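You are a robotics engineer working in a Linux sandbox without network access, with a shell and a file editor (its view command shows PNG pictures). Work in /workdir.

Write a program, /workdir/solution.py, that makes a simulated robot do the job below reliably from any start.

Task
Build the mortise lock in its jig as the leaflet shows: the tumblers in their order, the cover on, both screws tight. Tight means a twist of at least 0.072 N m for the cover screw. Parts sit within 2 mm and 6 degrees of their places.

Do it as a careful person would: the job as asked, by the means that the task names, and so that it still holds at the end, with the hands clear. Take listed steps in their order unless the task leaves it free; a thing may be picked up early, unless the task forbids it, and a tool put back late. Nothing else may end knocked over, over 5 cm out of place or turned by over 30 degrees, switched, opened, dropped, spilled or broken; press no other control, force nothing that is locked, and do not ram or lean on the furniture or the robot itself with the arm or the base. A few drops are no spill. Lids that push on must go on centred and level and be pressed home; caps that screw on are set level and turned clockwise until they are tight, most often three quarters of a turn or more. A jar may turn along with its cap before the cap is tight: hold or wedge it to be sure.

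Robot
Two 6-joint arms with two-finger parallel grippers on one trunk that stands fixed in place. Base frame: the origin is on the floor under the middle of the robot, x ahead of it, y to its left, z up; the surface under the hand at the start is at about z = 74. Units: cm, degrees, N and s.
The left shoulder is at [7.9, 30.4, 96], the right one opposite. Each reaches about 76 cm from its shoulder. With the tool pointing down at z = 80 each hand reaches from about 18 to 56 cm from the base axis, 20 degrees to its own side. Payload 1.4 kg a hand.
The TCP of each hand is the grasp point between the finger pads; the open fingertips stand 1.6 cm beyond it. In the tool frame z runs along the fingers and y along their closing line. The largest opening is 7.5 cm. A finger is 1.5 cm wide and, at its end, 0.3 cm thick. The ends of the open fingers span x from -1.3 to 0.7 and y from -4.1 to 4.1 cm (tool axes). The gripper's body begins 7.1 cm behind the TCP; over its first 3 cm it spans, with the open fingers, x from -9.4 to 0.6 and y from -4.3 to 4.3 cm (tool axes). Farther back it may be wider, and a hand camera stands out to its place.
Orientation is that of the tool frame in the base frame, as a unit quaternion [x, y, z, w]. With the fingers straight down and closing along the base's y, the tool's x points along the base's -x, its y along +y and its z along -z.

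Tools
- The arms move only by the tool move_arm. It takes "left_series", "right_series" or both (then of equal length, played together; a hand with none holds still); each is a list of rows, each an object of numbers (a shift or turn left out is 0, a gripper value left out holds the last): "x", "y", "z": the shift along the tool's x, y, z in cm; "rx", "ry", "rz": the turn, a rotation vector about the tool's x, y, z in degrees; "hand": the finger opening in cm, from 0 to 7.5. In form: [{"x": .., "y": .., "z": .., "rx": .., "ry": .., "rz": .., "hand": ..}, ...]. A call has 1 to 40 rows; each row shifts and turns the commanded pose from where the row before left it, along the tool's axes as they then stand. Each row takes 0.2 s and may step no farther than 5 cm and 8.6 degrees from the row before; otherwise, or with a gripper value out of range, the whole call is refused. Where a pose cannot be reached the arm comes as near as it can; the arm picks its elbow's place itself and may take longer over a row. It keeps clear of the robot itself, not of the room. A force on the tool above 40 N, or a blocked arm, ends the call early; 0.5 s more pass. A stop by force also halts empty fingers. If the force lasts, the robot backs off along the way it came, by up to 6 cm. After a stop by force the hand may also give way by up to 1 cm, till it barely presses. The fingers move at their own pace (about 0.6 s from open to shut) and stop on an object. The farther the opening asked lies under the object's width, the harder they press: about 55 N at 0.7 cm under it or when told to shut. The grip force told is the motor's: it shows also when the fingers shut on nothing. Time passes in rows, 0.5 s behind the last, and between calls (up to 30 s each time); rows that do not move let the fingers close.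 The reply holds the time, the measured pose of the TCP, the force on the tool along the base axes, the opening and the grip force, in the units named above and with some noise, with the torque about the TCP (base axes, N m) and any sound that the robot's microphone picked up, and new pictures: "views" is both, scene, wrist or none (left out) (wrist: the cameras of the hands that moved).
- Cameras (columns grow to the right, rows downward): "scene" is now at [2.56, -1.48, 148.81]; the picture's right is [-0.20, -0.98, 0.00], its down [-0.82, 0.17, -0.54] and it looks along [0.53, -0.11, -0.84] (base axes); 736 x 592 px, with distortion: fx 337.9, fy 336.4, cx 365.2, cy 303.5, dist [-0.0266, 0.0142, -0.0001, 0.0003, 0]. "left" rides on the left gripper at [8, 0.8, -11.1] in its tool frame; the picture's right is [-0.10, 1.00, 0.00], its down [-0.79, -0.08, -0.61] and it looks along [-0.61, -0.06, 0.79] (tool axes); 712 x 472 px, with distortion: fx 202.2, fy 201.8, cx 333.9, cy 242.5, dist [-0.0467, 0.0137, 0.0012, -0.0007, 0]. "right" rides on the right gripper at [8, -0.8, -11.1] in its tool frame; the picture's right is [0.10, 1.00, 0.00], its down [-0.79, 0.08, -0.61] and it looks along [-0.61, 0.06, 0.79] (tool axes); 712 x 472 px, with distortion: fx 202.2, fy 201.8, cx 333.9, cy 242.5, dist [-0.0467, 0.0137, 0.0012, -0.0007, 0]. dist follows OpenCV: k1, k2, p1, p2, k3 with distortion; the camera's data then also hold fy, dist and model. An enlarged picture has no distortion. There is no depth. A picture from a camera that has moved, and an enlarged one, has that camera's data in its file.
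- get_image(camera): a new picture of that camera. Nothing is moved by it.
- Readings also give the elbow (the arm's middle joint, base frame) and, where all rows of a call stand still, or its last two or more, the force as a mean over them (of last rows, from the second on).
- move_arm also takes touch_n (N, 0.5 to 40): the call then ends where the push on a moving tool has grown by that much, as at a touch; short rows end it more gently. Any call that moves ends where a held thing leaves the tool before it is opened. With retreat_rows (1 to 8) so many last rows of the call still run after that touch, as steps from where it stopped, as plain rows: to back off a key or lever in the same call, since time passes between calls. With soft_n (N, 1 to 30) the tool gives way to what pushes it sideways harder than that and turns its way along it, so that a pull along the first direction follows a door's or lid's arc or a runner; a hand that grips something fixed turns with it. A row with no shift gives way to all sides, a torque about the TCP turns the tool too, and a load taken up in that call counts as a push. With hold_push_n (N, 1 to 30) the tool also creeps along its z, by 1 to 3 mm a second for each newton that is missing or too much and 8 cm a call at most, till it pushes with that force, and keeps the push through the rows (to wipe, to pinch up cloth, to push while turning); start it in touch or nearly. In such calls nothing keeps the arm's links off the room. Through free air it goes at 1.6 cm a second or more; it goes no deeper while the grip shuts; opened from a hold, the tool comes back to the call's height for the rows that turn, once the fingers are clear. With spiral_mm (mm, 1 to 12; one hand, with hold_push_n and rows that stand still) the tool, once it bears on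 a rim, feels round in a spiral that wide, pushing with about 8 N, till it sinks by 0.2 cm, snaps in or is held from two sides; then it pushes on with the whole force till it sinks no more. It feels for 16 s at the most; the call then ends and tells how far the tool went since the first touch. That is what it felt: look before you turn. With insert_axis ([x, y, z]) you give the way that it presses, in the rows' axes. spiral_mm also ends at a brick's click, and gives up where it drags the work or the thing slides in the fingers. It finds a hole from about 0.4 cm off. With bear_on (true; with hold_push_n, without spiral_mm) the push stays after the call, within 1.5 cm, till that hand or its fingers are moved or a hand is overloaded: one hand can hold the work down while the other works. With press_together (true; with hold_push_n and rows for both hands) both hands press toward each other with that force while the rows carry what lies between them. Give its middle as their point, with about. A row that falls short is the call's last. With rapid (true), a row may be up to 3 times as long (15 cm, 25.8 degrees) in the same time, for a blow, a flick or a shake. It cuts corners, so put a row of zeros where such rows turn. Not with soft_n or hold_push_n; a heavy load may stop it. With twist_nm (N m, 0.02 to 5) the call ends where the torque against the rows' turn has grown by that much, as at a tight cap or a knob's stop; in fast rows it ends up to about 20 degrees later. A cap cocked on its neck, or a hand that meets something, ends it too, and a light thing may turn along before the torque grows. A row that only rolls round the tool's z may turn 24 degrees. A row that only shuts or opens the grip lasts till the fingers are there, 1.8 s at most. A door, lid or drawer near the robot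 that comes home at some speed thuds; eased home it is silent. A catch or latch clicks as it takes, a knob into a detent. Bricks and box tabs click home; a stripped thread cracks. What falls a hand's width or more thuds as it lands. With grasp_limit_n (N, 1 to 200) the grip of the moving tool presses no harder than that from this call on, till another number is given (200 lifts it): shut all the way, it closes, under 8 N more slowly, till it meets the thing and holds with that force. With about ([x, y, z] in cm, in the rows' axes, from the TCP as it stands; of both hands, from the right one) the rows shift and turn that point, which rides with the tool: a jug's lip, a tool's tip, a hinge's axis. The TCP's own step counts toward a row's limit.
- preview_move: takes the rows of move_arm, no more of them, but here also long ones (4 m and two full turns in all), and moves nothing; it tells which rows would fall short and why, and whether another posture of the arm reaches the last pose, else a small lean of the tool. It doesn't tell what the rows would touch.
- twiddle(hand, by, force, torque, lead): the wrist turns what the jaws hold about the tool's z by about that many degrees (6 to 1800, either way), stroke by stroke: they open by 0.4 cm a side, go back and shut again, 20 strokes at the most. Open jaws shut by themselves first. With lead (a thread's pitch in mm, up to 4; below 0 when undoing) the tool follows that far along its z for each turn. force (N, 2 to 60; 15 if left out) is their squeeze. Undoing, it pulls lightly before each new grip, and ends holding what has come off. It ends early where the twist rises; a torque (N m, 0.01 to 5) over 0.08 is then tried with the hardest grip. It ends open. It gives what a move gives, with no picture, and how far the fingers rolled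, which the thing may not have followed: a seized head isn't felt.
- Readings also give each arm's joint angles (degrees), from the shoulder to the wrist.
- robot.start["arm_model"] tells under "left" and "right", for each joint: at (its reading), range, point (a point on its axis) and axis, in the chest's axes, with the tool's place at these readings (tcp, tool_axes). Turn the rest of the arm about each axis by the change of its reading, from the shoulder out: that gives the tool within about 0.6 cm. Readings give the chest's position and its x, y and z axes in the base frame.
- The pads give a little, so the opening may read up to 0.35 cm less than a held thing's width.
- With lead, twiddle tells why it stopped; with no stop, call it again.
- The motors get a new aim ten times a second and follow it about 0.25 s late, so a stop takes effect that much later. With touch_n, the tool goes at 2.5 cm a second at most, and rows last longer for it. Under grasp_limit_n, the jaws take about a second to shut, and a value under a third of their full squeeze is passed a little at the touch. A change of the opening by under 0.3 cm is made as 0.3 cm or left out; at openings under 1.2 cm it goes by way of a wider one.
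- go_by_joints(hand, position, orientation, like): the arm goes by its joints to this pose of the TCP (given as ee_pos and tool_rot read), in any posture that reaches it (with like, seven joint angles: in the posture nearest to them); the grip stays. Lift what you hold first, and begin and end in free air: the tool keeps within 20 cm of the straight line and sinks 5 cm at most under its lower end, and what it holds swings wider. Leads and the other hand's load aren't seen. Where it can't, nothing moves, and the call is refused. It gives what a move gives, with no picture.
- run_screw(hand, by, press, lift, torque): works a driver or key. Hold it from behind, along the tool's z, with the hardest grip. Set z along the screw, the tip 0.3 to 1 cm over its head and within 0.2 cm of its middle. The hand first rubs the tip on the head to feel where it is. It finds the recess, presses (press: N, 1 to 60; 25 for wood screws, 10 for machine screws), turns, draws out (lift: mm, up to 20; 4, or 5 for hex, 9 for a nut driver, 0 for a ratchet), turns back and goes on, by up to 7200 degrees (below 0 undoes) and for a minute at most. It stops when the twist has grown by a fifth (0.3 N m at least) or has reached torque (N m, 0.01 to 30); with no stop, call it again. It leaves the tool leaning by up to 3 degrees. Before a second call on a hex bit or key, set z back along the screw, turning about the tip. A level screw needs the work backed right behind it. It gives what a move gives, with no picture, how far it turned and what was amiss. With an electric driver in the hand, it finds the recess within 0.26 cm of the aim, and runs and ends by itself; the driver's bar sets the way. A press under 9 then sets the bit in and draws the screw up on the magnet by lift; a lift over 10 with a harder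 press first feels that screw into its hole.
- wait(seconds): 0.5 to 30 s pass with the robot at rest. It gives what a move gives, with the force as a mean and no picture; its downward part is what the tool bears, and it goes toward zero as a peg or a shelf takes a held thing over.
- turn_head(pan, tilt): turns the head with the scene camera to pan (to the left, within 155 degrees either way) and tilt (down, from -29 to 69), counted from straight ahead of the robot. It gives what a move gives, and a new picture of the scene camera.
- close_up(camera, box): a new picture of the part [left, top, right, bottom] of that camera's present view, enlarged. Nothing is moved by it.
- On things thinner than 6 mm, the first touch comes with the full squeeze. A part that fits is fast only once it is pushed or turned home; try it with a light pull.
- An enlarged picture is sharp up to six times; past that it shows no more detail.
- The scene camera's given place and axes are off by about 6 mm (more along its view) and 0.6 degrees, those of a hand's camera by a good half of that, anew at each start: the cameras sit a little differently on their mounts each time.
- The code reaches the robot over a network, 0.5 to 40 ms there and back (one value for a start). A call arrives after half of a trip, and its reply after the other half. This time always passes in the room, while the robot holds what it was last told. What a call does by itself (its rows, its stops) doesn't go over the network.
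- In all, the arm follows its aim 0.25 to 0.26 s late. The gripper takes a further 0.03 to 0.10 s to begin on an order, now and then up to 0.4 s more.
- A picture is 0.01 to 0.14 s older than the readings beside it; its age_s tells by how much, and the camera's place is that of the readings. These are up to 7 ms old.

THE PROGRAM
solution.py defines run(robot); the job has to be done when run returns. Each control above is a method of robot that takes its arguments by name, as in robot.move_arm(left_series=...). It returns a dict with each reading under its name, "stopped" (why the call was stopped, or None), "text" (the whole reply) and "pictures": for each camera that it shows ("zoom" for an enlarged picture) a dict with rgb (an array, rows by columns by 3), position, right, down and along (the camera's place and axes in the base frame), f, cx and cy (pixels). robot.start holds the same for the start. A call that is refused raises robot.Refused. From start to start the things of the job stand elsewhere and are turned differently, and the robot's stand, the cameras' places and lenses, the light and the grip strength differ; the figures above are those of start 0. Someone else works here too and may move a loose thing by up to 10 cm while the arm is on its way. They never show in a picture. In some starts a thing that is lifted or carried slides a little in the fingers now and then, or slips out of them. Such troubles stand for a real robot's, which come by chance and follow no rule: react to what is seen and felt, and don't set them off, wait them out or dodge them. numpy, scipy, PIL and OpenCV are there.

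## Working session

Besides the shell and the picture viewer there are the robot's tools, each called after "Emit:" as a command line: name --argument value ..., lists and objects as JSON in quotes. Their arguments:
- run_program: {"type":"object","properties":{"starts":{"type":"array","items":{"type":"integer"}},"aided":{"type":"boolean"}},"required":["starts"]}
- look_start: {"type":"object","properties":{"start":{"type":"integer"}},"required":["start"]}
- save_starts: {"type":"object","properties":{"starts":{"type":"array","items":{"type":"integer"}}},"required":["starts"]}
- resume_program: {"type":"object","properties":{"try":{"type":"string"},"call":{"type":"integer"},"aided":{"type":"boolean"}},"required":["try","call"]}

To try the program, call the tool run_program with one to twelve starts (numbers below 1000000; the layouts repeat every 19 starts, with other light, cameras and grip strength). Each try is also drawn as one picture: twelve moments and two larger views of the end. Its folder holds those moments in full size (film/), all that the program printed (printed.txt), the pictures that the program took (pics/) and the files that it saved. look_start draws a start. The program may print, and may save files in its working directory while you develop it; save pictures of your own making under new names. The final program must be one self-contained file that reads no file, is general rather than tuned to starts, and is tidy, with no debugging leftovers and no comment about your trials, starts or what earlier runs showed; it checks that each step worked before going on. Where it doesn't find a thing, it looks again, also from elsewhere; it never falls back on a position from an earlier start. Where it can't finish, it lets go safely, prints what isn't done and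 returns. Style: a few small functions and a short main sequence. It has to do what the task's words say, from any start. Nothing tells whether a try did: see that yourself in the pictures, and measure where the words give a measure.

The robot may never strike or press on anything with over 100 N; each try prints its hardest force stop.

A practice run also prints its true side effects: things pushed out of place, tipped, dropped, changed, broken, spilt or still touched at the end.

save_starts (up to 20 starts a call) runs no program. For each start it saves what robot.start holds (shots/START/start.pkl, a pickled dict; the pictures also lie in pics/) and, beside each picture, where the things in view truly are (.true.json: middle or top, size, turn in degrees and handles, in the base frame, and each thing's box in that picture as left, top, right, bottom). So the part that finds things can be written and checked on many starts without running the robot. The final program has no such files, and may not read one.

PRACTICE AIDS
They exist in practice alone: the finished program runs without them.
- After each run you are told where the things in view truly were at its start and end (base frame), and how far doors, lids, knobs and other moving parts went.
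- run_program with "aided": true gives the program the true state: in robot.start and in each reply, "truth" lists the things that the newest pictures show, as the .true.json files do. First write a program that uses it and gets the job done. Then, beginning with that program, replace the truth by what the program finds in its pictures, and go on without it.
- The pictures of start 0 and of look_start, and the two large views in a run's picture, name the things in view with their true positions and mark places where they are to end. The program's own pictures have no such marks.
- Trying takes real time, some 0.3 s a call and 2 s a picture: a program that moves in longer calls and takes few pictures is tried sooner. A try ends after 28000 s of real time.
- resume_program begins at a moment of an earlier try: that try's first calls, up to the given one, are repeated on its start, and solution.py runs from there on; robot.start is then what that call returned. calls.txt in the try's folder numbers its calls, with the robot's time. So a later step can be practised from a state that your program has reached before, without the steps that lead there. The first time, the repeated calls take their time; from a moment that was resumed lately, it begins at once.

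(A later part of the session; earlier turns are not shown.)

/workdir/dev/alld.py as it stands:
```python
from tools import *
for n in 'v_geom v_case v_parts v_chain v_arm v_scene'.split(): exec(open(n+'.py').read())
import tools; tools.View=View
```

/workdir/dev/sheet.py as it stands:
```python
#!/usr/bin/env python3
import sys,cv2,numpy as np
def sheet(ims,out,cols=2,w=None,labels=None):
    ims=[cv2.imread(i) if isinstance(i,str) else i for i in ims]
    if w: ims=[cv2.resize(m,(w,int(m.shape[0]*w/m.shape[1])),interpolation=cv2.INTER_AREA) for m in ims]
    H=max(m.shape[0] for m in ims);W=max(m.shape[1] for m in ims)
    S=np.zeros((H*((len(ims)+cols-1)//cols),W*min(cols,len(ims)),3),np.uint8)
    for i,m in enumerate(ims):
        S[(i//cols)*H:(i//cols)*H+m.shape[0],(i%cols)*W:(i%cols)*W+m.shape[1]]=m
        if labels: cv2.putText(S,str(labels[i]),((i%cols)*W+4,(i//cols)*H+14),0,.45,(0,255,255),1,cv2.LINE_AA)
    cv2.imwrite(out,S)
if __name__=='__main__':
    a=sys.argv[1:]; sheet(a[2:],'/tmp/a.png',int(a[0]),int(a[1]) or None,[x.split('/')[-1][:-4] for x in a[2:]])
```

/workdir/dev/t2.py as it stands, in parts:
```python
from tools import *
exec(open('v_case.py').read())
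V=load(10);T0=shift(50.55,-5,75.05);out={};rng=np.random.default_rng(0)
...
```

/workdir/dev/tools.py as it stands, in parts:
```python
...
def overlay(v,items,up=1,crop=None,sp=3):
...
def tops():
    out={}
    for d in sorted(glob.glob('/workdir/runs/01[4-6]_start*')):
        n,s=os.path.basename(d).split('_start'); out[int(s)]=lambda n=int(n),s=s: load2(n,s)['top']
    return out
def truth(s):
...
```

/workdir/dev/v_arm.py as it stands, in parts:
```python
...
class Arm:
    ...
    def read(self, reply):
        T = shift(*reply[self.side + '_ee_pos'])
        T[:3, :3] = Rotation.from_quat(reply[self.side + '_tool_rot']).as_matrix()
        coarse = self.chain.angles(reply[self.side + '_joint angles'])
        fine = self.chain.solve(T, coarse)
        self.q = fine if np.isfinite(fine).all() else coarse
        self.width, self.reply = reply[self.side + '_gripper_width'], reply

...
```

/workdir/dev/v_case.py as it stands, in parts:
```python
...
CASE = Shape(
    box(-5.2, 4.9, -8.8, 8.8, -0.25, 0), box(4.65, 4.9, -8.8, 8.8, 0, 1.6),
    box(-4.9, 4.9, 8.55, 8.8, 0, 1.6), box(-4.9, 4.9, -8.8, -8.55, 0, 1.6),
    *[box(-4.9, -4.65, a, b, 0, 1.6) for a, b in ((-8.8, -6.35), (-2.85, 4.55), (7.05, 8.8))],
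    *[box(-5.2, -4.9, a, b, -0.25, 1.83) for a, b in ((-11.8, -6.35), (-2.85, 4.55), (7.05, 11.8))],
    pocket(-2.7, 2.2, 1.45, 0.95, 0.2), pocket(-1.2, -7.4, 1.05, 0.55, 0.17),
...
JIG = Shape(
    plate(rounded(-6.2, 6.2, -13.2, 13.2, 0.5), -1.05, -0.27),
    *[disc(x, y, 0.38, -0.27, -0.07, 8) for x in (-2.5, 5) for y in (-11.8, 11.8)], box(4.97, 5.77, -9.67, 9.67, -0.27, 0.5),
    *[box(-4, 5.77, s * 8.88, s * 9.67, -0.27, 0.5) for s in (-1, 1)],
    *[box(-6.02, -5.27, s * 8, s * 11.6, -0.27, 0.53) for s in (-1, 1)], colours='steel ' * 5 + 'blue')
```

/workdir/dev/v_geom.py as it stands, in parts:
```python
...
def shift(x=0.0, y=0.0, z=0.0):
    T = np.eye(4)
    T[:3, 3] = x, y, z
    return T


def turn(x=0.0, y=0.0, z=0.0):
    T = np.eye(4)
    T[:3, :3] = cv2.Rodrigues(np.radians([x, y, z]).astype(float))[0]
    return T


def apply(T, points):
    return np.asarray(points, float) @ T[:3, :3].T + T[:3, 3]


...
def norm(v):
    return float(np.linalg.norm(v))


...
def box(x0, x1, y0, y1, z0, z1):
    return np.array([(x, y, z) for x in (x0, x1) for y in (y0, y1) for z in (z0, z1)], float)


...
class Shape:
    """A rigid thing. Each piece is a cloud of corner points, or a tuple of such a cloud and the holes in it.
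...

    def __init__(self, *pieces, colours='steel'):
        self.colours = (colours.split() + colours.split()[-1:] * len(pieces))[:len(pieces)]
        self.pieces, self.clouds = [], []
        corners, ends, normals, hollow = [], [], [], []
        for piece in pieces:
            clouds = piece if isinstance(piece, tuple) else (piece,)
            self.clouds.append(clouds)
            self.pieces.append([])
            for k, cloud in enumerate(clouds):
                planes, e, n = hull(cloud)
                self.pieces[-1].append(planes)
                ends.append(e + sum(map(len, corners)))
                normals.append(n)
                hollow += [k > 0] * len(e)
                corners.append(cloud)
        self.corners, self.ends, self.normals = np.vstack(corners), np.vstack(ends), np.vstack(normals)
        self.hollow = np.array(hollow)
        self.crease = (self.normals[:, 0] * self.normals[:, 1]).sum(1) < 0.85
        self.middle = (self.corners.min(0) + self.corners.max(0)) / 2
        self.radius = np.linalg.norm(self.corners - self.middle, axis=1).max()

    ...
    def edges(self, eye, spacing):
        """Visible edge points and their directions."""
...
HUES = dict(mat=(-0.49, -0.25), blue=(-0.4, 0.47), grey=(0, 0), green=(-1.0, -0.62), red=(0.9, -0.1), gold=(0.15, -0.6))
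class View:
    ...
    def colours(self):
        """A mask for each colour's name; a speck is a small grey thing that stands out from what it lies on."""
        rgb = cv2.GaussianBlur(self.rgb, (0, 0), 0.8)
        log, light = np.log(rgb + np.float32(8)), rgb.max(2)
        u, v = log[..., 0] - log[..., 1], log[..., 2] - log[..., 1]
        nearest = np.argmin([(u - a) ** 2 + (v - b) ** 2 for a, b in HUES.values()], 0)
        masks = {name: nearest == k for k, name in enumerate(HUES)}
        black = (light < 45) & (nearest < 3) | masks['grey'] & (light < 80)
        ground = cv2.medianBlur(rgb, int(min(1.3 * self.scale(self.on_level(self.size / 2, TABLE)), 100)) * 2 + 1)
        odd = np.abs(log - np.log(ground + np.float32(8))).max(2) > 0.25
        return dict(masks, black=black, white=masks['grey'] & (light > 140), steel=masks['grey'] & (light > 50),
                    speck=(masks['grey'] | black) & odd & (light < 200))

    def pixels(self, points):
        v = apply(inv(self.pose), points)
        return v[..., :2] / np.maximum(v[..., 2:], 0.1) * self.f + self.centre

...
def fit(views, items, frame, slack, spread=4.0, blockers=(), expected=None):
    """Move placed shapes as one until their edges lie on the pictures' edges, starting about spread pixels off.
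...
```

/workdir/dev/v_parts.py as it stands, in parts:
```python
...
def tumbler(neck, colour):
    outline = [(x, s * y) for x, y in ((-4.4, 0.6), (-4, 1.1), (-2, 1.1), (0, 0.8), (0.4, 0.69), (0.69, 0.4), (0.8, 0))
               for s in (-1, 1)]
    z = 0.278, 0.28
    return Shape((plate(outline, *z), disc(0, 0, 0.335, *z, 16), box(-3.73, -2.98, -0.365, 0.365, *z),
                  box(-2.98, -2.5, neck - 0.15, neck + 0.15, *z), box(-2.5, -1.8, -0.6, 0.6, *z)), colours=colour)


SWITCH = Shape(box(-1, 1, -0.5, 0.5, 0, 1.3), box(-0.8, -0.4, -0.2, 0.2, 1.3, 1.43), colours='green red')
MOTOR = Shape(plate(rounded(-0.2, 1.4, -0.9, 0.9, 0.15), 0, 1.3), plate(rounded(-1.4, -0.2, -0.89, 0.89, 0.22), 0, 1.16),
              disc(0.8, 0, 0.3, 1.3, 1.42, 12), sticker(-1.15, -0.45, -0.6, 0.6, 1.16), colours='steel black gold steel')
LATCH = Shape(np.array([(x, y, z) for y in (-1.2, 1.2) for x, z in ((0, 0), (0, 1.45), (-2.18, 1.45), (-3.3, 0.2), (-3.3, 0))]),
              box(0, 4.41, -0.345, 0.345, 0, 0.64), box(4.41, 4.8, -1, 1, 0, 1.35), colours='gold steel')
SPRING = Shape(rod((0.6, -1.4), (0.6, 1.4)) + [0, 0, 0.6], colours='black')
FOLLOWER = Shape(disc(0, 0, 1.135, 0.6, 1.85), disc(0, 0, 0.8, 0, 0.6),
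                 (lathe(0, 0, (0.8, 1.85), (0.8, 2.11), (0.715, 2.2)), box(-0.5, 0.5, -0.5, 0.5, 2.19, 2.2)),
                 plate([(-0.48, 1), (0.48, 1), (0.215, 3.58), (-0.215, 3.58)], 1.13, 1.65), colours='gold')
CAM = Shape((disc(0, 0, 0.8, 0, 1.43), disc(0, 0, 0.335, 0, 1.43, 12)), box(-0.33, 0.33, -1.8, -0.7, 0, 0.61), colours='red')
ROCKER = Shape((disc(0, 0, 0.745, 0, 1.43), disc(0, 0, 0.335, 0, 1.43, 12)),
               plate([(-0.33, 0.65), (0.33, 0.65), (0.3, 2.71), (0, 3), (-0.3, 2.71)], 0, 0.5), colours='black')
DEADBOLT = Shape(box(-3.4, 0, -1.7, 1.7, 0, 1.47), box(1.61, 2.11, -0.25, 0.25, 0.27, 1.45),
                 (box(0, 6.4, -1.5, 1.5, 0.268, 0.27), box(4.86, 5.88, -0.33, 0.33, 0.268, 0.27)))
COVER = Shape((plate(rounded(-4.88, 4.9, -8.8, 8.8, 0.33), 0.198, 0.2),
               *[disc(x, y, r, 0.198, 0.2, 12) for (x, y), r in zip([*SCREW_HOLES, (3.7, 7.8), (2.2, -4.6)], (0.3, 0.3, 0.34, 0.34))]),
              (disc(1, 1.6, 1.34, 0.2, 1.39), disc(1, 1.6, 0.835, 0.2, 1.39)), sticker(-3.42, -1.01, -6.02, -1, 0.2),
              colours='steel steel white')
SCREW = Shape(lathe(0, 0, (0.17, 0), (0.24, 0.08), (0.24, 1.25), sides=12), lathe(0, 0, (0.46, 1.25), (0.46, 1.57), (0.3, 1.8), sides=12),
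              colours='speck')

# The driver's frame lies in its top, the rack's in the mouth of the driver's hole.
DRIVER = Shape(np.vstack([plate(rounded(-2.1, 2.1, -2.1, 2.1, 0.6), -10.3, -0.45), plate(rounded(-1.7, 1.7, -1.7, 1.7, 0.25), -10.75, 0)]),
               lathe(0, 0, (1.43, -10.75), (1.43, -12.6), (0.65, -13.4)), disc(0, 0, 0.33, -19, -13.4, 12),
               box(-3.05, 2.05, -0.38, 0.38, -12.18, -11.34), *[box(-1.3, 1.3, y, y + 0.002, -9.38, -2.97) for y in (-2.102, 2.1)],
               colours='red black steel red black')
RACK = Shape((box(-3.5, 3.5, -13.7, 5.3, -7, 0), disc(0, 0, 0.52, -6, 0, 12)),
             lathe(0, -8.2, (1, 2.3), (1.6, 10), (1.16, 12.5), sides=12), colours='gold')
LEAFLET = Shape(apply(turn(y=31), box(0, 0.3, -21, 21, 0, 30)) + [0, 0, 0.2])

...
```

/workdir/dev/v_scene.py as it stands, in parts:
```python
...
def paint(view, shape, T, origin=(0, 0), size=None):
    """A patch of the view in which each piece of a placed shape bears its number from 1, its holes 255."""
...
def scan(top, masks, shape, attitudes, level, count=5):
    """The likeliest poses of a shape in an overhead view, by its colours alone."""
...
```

View /tmp/a.png

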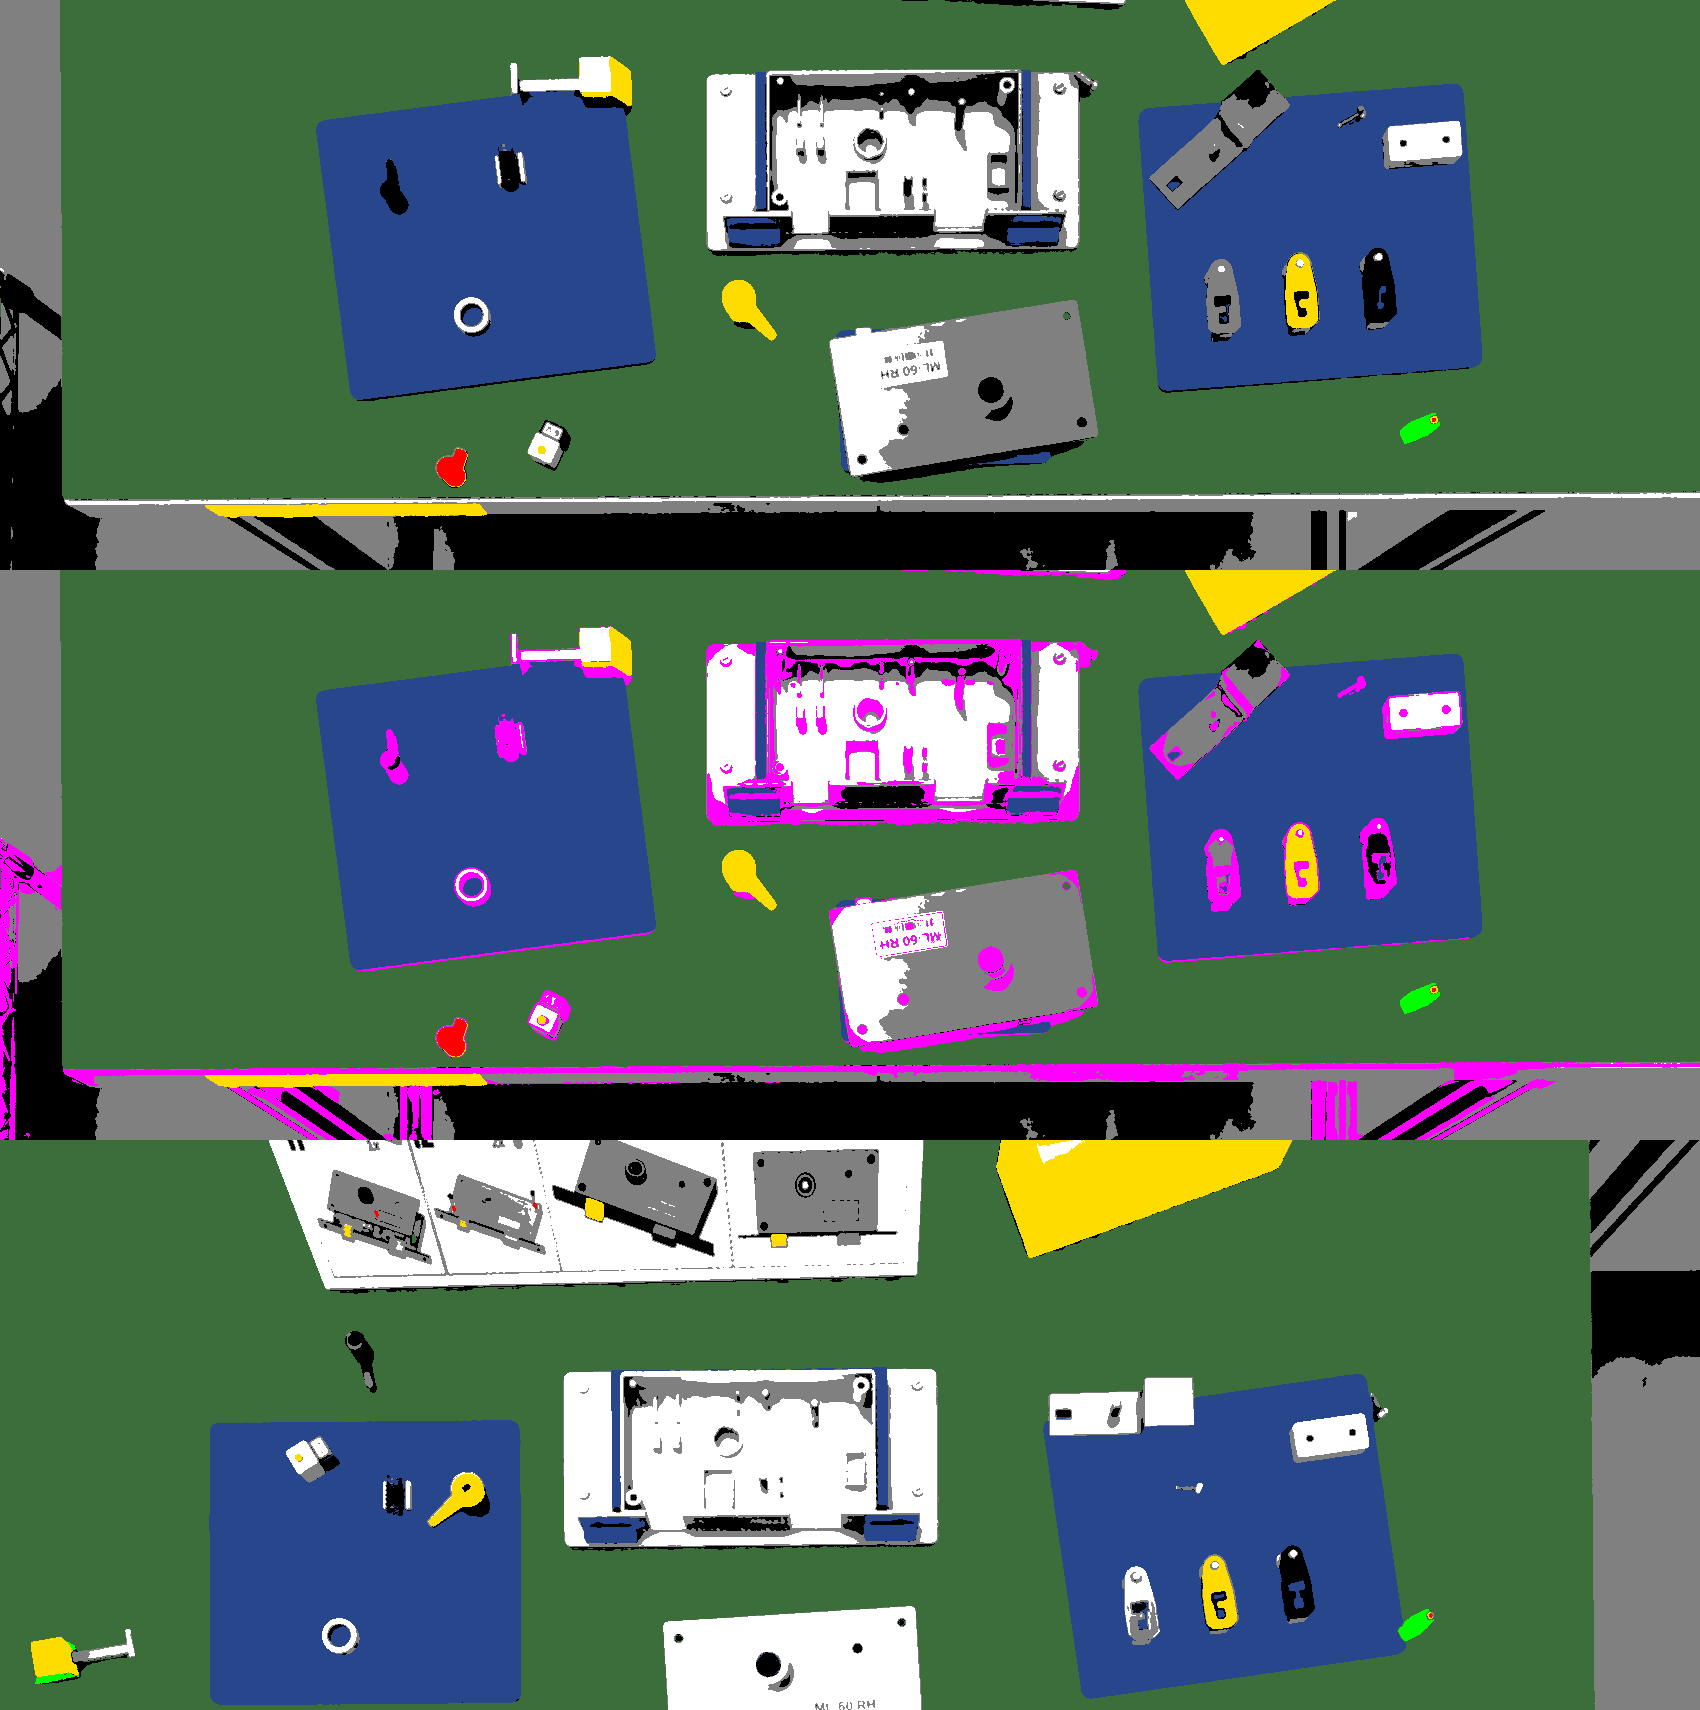

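```bash
cd /workdir/dev; python3 - <<'E'
s=open('v_geom.py').read()
a=s.index('        """A mask for each colour'); b=s.index("    def pixels(self")
s=s[:a]+'''        """A mask for each colour's name. Glare passes for gold too, and grey takes in all from black to white."""
        rgb = cv2.GaussianBlur(self.rgb, (0, 0), 0.8)
        log, light = np.log(rgb + np.float32(8)), rgb.max(2)
        u, v = log[..., 0] - log[..., 1], log[..., 2] - log[..., 1]
        nearest = np.argmin([(u - a) ** 2 + (v - b) ** 2 for a, b in HUES.values()], 0)
        masks = {name: nearest == k for k, name in enumerate(HUES)}
        grey = masks['grey'] | (light < 35) & (nearest < 2)
        return dict(masks, grey=grey, black=grey & (light < 85), steel=grey & (light > 70), white=grey & (light > 150),
                    gold=masks['gold'] | grey & (light > 200) & (v < -0.12))

'''+s[b:]
s=s.replace("colours='steel'","colours='grey'")
open('v_geom.py','w').write(s)
s=open('v_case.py').read().replace("'steel ' * 5","'grey ' * 5");open('v_case.py','w').write(s)
s=open('v_parts.py').read().replace(",\n              colours='speck')",")").replace("'gold steel'","'gold grey'").replace("'steel steel white'","'grey grey white'").replace("'steel black gold steel'","'steel black gold white'").replace("'red black steel red black'","'red black grey red black'")
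s=s.replace("LEAFLET = Shape(apply(turn(y=31), box(0, 0.3, -21, 21, 0, 30)) + [0, 0, 0.2])","LEAFLET, LEAFLET_FOOT = (Shape(apply(turn(y=31), box(0, 0.3, -21, 21, 0, height)) + [0, 0, 0.2]) for height in (30, 5))")
open('v_parts.py','w').write(s)
E
cat >> v_scene.py <<'E'


def on_table(top):
    """The colour masks of an overhead view, without what lies beyond the mat."""
    mat = cv2.morphologyEx(top.colours['mat'].astype(np.uint8), cv2.MORPH_OPEN, np.ones((9, 9)))
    outline = cv2.convexHull(max(cv2.findContours(mat, cv2.RETR_EXTERNAL, cv2.CHAIN_APPROX_SIMPLE)[0], key=cv2.contourArea))
    inside = cv2.fillConvexPoly(np.zeros_like(mat), outline, 1) > 0
    return {name: mask & inside for name, mask in top.colours.items()}


def without(top, masks, shape, T):
    """The masks less what a placed shape accounts for."""
    covered = cv2.dilate(paint(top, shape, T), np.ones((3, 3))) > 0
    return {name: mask & ~covered for name, mask in masks.items()}


def detect(top, masks, shape, attitudes, level, slack):
    """Poses of a shape in an overhead view, best first, each with a score up to 2 from its colours and edges."""
    found = []
    for score, T in scan(top, masks, shape, attitudes, level):
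        if score > 0.2:
            M, quality, _ = fit([top], [(shape, T)], shift(*apply(T, shape.middle)), slack, 2 + shape.radius / 2)
            found.append((score + quality, M @ T, score, quality))
    return sorted(found, key=lambda f: -f[0])
E
cat > t_det.py <<'E'
from alld import *
I=[np.eye(4)]
TOOLS=Shape(*[c if len(c)>1 else c[0] for c in RACK.clouds],DRIVER.clouds[0][0]+[0,0,15.6],colours='gold gold red')
LOCK=Shape(*[c if len(c)>1 else c[0] for c in JIG.clouds[:1]+CASE.clouds+JIG.clouds[1:]],colours=' '.join(JIG.colours[:1]+CASE.colours+JIG.colours[1:]))
things=[('case',LOCK,I,74),('leaflet',LEAFLET_FOOT,I,74),('rack',TOOLS,I,74),('mortise cover',COVER,I,75.6),('deadbolt',DEADBOLT,I,74.3),('latch bolt',LATCH,I,74.2),
 ('brass tumbler',tumbler(.35,'gold'),I,75.55),('black tumbler',tumbler(0,'black'),I,75.55),('steel tumbler',tumbler(-.35,'steel'),I,75.55),('spindle follower',FOLLOWER,I,74.2),('clutch motor',MOTOR,I,74.2),
 ('bolt switch',SWITCH,I,74.2),('throw cam',CAM,I,74.2),('return rocker',ROCKER,I,74.2),('bolt spring',SPRING,I,74.5),('cover screw',SCREW,[turn(y=80)],74.2)]
for s in map(int,sys.argv[1:]):
    v=tops()[s](); tr=truth(s); masks=on_table(v); items=[]; row=[]; t0=time.time()
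    for name,S,att,level in things:
        t=time.time()
        f=detect(v,masks,S,att,level,[1,1,.3,3,3,10])
        if not f: row.append('%s NONE'%name); continue
        T=f[0][1]; items.append((S,T))
        if name=='cover screw' and len(f)>1: items.append((S,f[1][1]))
        d=min([norm(apply(T,S.middle)[:2]-tr[k]['centre'][:2]) for k in (name,name+'2') if k in tr] or [-1])
        row.append('%s %.2f+%.2f/%.2f d%.1f %.0fs'%(name.split()[-1][:5] if 'tumb' not in name else name[:5],f[0][2],f[0][3],f[1][0] if len(f)>1 else 0,d,time.time()-t))
        masks=without(v,masks,LEAFLET if name=='leaflet' else S,T)
    print(s,'%.0fs'%(time.time()-t0),' | '.join(row))
    cv2.imwrite('/tmp/d%d.png'%s,overlay(v,items,sp=1.5)[100:900,100:1950])
E
python3 t_det.py 21 22
```

```text
21 7s case 0.64+0.84/1.48 d-1.0 2s | leafl 0.69+0.79/1.18 d-1.0 1s | rack 0.45+0.79/1.24 d-1.0 1s | cover 0.70+0.90/1.13 d0.2 1s | deadb 0.86+0.80/1.25 d0.4 0s | bolt 0.69+0.86/0.76 d0.3 0s | brass 0.88+0.88/1.26 d0.2 0s | black 0.88+0.85/1.22 d0.3 0s | steel 0.87+0.90/1.26 d0.2 0s | follo 0.92+0.82/1.32 d0.1 0s | motor 0.66+0.89/1.22 d0.1 1s | switc 0.75+0.85/1.31 d0.3 0s | cam 0.79+0.88/1.42 d0.2 0s | rocke 0.74+0.88/1.27 d0.2 0s | sprin 0.69+0.84/1.54 d0.1 0s | screw 0.69+0.72/1.29 d19.3 0s
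22 8s case 0.69+0.83/1.21 d-1.0 2s | leafl 0.68+0.66/1.35 d-1.0 1s | rack 0.70+0.77/1.47 d-1.0 1s | cover 0.78+0.90/1.24 d0.7 1s | deadb 0.87+0.79/1.30 d1.0 0s | bolt 0.71+0.88/0.84 d1.9 0s | brass 0.85+0.88/1.21 d1.0 0s | black 0.87+0.84/1.28 d1.1 0s | steel 0.87+0.90/1.30 d1.0 0s | follo 0.68+0.79/1.13 d1.6 0s | motor 0.76+0.89/1.39 d2.1 1s | switc 0.72+0.83/1.35 d1.3 0s | cam 0.77+0.91/1.44 d1.4 0s | rocke 0.60+0.62/1.14 d24.8 0s | sprin 0.63+0.87/1.49 d1.7 0s | screw 0.76+0.72/1.47 d1.0 0s
```

```bash
cd /workdir/dev; python3 t_det.py 19 20 23 24 25 26 27 28 29 30 31 32 | sed 's/ [0-9]s//g'; python3 sheet.py 1 1850 /tmp/d21.png /tmp/d22.png
```

```text
19 case 0.70+0.85/1.35 d-1.0 | leafl 0.60+0.70/1.21 d-1.0 | rack 0.49+0.59/1.04 d-1.0 | cover 0.71+0.91/1.18 d0.6 | deadb 0.77+0.90/1.16 d0.8 | bolt 0.75+0.87/0.86 d0.4 | brass 0.91+0.86/1.25 d0.7 | black 0.88+0.86/1.23 d0.7 | steel 0.87+0.90/1.30 d0.6 | follo 0.79+0.85/1.21 d0.7 | motor 0.73+0.92/1.35 d0.5 | switc 0.73+0.85/1.36 d0.7 | cam 0.82+0.91/1.47 d0.7 | rocke 0.55+0.71/1.18 d7.4 | sprin 0.59+0.57/1.08 d27.3 | screw 0.76+0.80/1.41 d62.2
20 10s case 0.66+0.84/1.18 d-1.0 | leafl 0.69+0.65/1.34 d-1.0 | rack 0.63+0.64/1.25 d-1.0 | cover 0.65+0.87/1.42 d1.2 | deadb 0.81+0.88/1.17 d1.4 | bolt 0.80+0.89/0.79 d1.4 | brass 0.87+0.88/1.28 d1.3 | black 0.91+0.85/1.26 d1.3 | steel 0.67+0.74/1.16 d1.2 | follo 0.66+0.80/1.28 d1.1 | motor 0.73+0.91/1.29 d1.2 | bolt switch NONE | cam 0.85+0.90/1.53 d1.2 | rocke 0.78+0.89/1.01 d1.2 | sprin 0.79+0.37/1.15 d43.7 | screw 0.75+0.64/1.29 d32.2
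23 case 0.64+0.83/1.13 d-1.0 | leafl 0.62+0.52/1.06 d-1.0 | rack 0.65+0.81/1.46 d-1.0 | cover 0.54+0.90/1.14 d1.3 | deadb 0.78+0.86/1.08 d1.6 | bolt 0.79+0.87/0.86 d1.2 | brass 0.89+0.87/1.33 d1.6 | black 0.86+0.83/1.21 d1.8 | steel 0.85+0.90/1.30 d1.6 | follo 0.86+0.82/1.33 d1.5 | motor 0.71+0.89/1.32 d1.4 | switc 0.71+0.88/1.36 d1.6 | cam 0.82+0.88/1.53 d1.1 | rocke 0.75+0.88/1.24 d1.4 | sprin 0.68+0.87/1.40 d1.3 | screw 0.73+0.72/1.32 d44.0
24 case 0.63+0.85/1.47 d-1.0 | leafl 0.67+0.88/1.18 d-1.0 | rack 0.51+0.81/1.31 d-1.0 | cover 0.63+0.90/1.46 d0.7 | deadb 0.82+0.84/1.20 d0.4 | bolt 0.80+0.89/0.76 d1.1 | brass 0.89+0.88/1.33 d0.6 | black 0.86+0.84/1.26 d0.6 | steel 0.86+0.91/1.27 d0.6 | follo 0.87+0.81/1.34 d1.2 | motor 0.68+0.83/1.16 d0.9 | switc 0.70+0.84/1.31 d0.6 | cam 0.84+0.91/1.56 d0.9 | rocke 0.76+0.79/1.25 d1.0 | sprin 0.70+0.58/1.24 d38.0 | screw 0.72+0.52/1.17 d17.8
25 case 0.70+0.84/1.20 d-1.0 | leafl 0.69+0.68/1.36 d-1.0 | rack 0.62+0.85/0.70 d-1.0 | cover 0.61+0.91/1.21 d1.0 | deadb 0.78+0.88/1.22 d0.7 | bolt 0.62+0.84/0.77 d1.5 | brass 0.86+0.88/1.23 d0.7 | black 0.83+0.85/1.17 d0.7 | steel 0.87+0.91/1.29 d0.7 | follo 0.66+0.82/1.17 d1.0 | motor 0.69+0.91/1.22 d1.1 | switc 0.67+0.71/1.25 d0.6 | cam 0.74+0.91/1.34 d1.2 | rocke 0.66+0.90/1.28 d1.4 | sprin 0.61+0.84/1.39 d44.1 | screw 0.68+0.73/1.29 d61.5
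26 case 0.70+0.85/1.39 d-1.0 | leafl 0.69+0.74/1.26 d-1.0 | rack 0.63+0.81/1.43 d-1.0 | cover 0.73+0.90/1.18 d0.9 | deadb 0.79+0.85/1.22 d0.8 | bolt 0.65+0.87/0.84 d1.8 | brass 0.88+0.88/1.22 d0.8 | black 0.90+0.86/1.27 d0.7 | steel 0.88+0.91/1.31 d0.8 | follo 0.81+0.84/1.30 d1.5 | motor 0.59+0.85/1.19 d1.2 | switc 0.75+0.83/1.37 d0.7 | cam 0.79+0.90/1.54 d1.9 | rocke 0.75+0.88/1.16 d1.8 | sprin 0.64+0.87/1.51 d1.5 | screw 0.69+0.74/1.40 d1.0
27 case 0.70+0.85/1.23 d-1.0 | leafl 0.62+0.56/1.17 d-1.0 | rack 0.72+0.70/0.86 d-1.0 | cover 0.76+0.90/1.26 d0.3 | deadb 0.83+0.87/1.11 d0.6 | bolt 0.64+0.87/0.80 d0.8 | brass 0.86+0.89/1.23 d0.7 | black 0.87+0.85/1.23 d0.7 | steel 0.86+0.91/1.30 d0.7 | follo 0.86+0.85/1.30 d0.9 | motor 0.62+0.89/1.13 d0.6 | switc 0.49+0.82/1.27 d1.2 | cam 0.74+0.89/1.43 d1.1 | rocke 0.46+0.77/1.07 d16.6 | sprin 0.27+0.73/0.91 d17.8 | screw 0.79+0.53/1.30 d78.1
28 case 0.76+0.84/1.23 d-1.0 | leafl 0.70+0.85/1.32 d-1.0 | rack 0.50+0.81/1.27 d-1.0 | cover 0.61+0.89/1.44 d0.3 | deadb 0.81+0.82/1.14 d0.9 | bolt 0.58+0.69/0.69 d0.8 | brass 0.55+0.60/1.00 d-1.0 | black 0.62+0.68/1.07 d0.6 | steel 0.67+0.43/1.08 d16.6 | follo 0.28+0.42/0.67 d30.3 | motor 0.54+0.90/1.14 d1.0 | switc 0.70+0.81/1.29 d0.5 | cam 0.76+0.89/1.44 d0.7 | rocke 0.78+0.89/1.30 d0.8 | sprin 0.67+0.88/1.53 d0.8 | screw 0.74+0.60/1.26 d28.4
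29 case 0.57+0.86/1.09 d-1.0 | leafl 0.59+0.89/1.47 d-1.0 | rack 0.29+0.81/1.06 d-1.0 | cover 0.64+0.89/1.15 d1.2 | deadb 0.75+0.86/1.18 d2.0 | bolt 0.63+0.79/0.79 d2.0 | brass 0.90+0.86/1.24 d1.9 | black 0.87+0.83/1.32 d2.0 | steel 0.85+0.92/1.31 d1.9 | follo 0.88+0.88/1.38 d1.4 | motor 0.48+0.85/1.25 d2.2 | switc 0.73+0.76/1.28 d1.7 | cam 0.82+0.90/1.59 d2.2 | rocke 0.78+0.86/1.31 d1.7 | sprin 0.71+0.84/1.55 d1.8 | screw 0.72+0.64/1.31 d37.3
30 case 0.60+0.86/1.37 d-1.0 | leafl 0.64+0.57/1.21 d-1.0 | rack 0.66+0.84/1.47 d-1.0 | cover 0.65+0.91/1.27 d1.2 | deadb 0.82+0.86/1.18 d1.2 | bolt 0.71+0.83/0.94 d1.6 | brass 0.88+0.89/1.24 d1.0 | black 0.86+0.85/1.33 d1.0 | steel 0.88+0.91/1.29 d1.1 | follo 0.88+0.84/1.36 d1.4 | motor 0.66+0.91/1.38 d1.5 | switc 0.73+0.84/1.35 d1.0 | cam 0.77+0.89/1.48 d1.4 | rocke 0.47+0.77/1.02 d5.8 | sprin 0.35+0.60/0.92 d6.5 | screw 0.79+0.56/1.34 d69.5
31 case 0.61+0.87/1.12 d-1.0 | leafl 0.66+0.62/1.27 d-1.0 | rack 0.56+0.81/1.35 d-1.0 | cover 0.65+0.90/1.19 d1.7 | deadb 0.80+0.85/1.20 d1.8 | bolt 0.74+0.80/1.00 d2.1 | brass 0.90+0.89/1.36 d1.7 | black 0.87+0.83/1.24 d1.6 | steel 0.86+0.91/1.30 d1.7 | follo 0.89+0.80/1.36 d2.3 | motor 0.47+0.80/1.01 d3.0 | switc 0.73+0.87/1.44 d1.7 | cam 0.82+0.92/1.62 d3.0 | rocke 0.58+0.77/1.13 d3.1 | sprin 0.51+0.62/1.10 d38.6 | screw 0.74+0.65/1.29 d59.3
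32 case 0.70+0.83/1.19 d-1.0 | leafl 0.69+0.38/1.06 d-1.0 | rack 0.47+0.75/1.19 d-1.0 | cover 0.60+0.91/1.18 d0.7 | deadb 0.82+0.84/1.24 d0.5 | bolt 0.76+0.83/1.05 d0.5 | brass 0.88+0.88/1.24 d0.6 | black 0.86+0.86/1.20 d0.6 | steel 0.87+0.90/1.31 d0.6 | follo 0.79+0.81/1.26 d0.5 | motor 0.67+0.91/1.24 d0.3 | switc 0.73+0.77/1.32 d0.6 | cam 0.79+0.89/1.51 d0.7 | rocke 0.61+0.90/1.23 d0.5 | sprin 0.58+0.87/1.44 d0.5 | screw 0.78+0.47/1.22 d55.0
```

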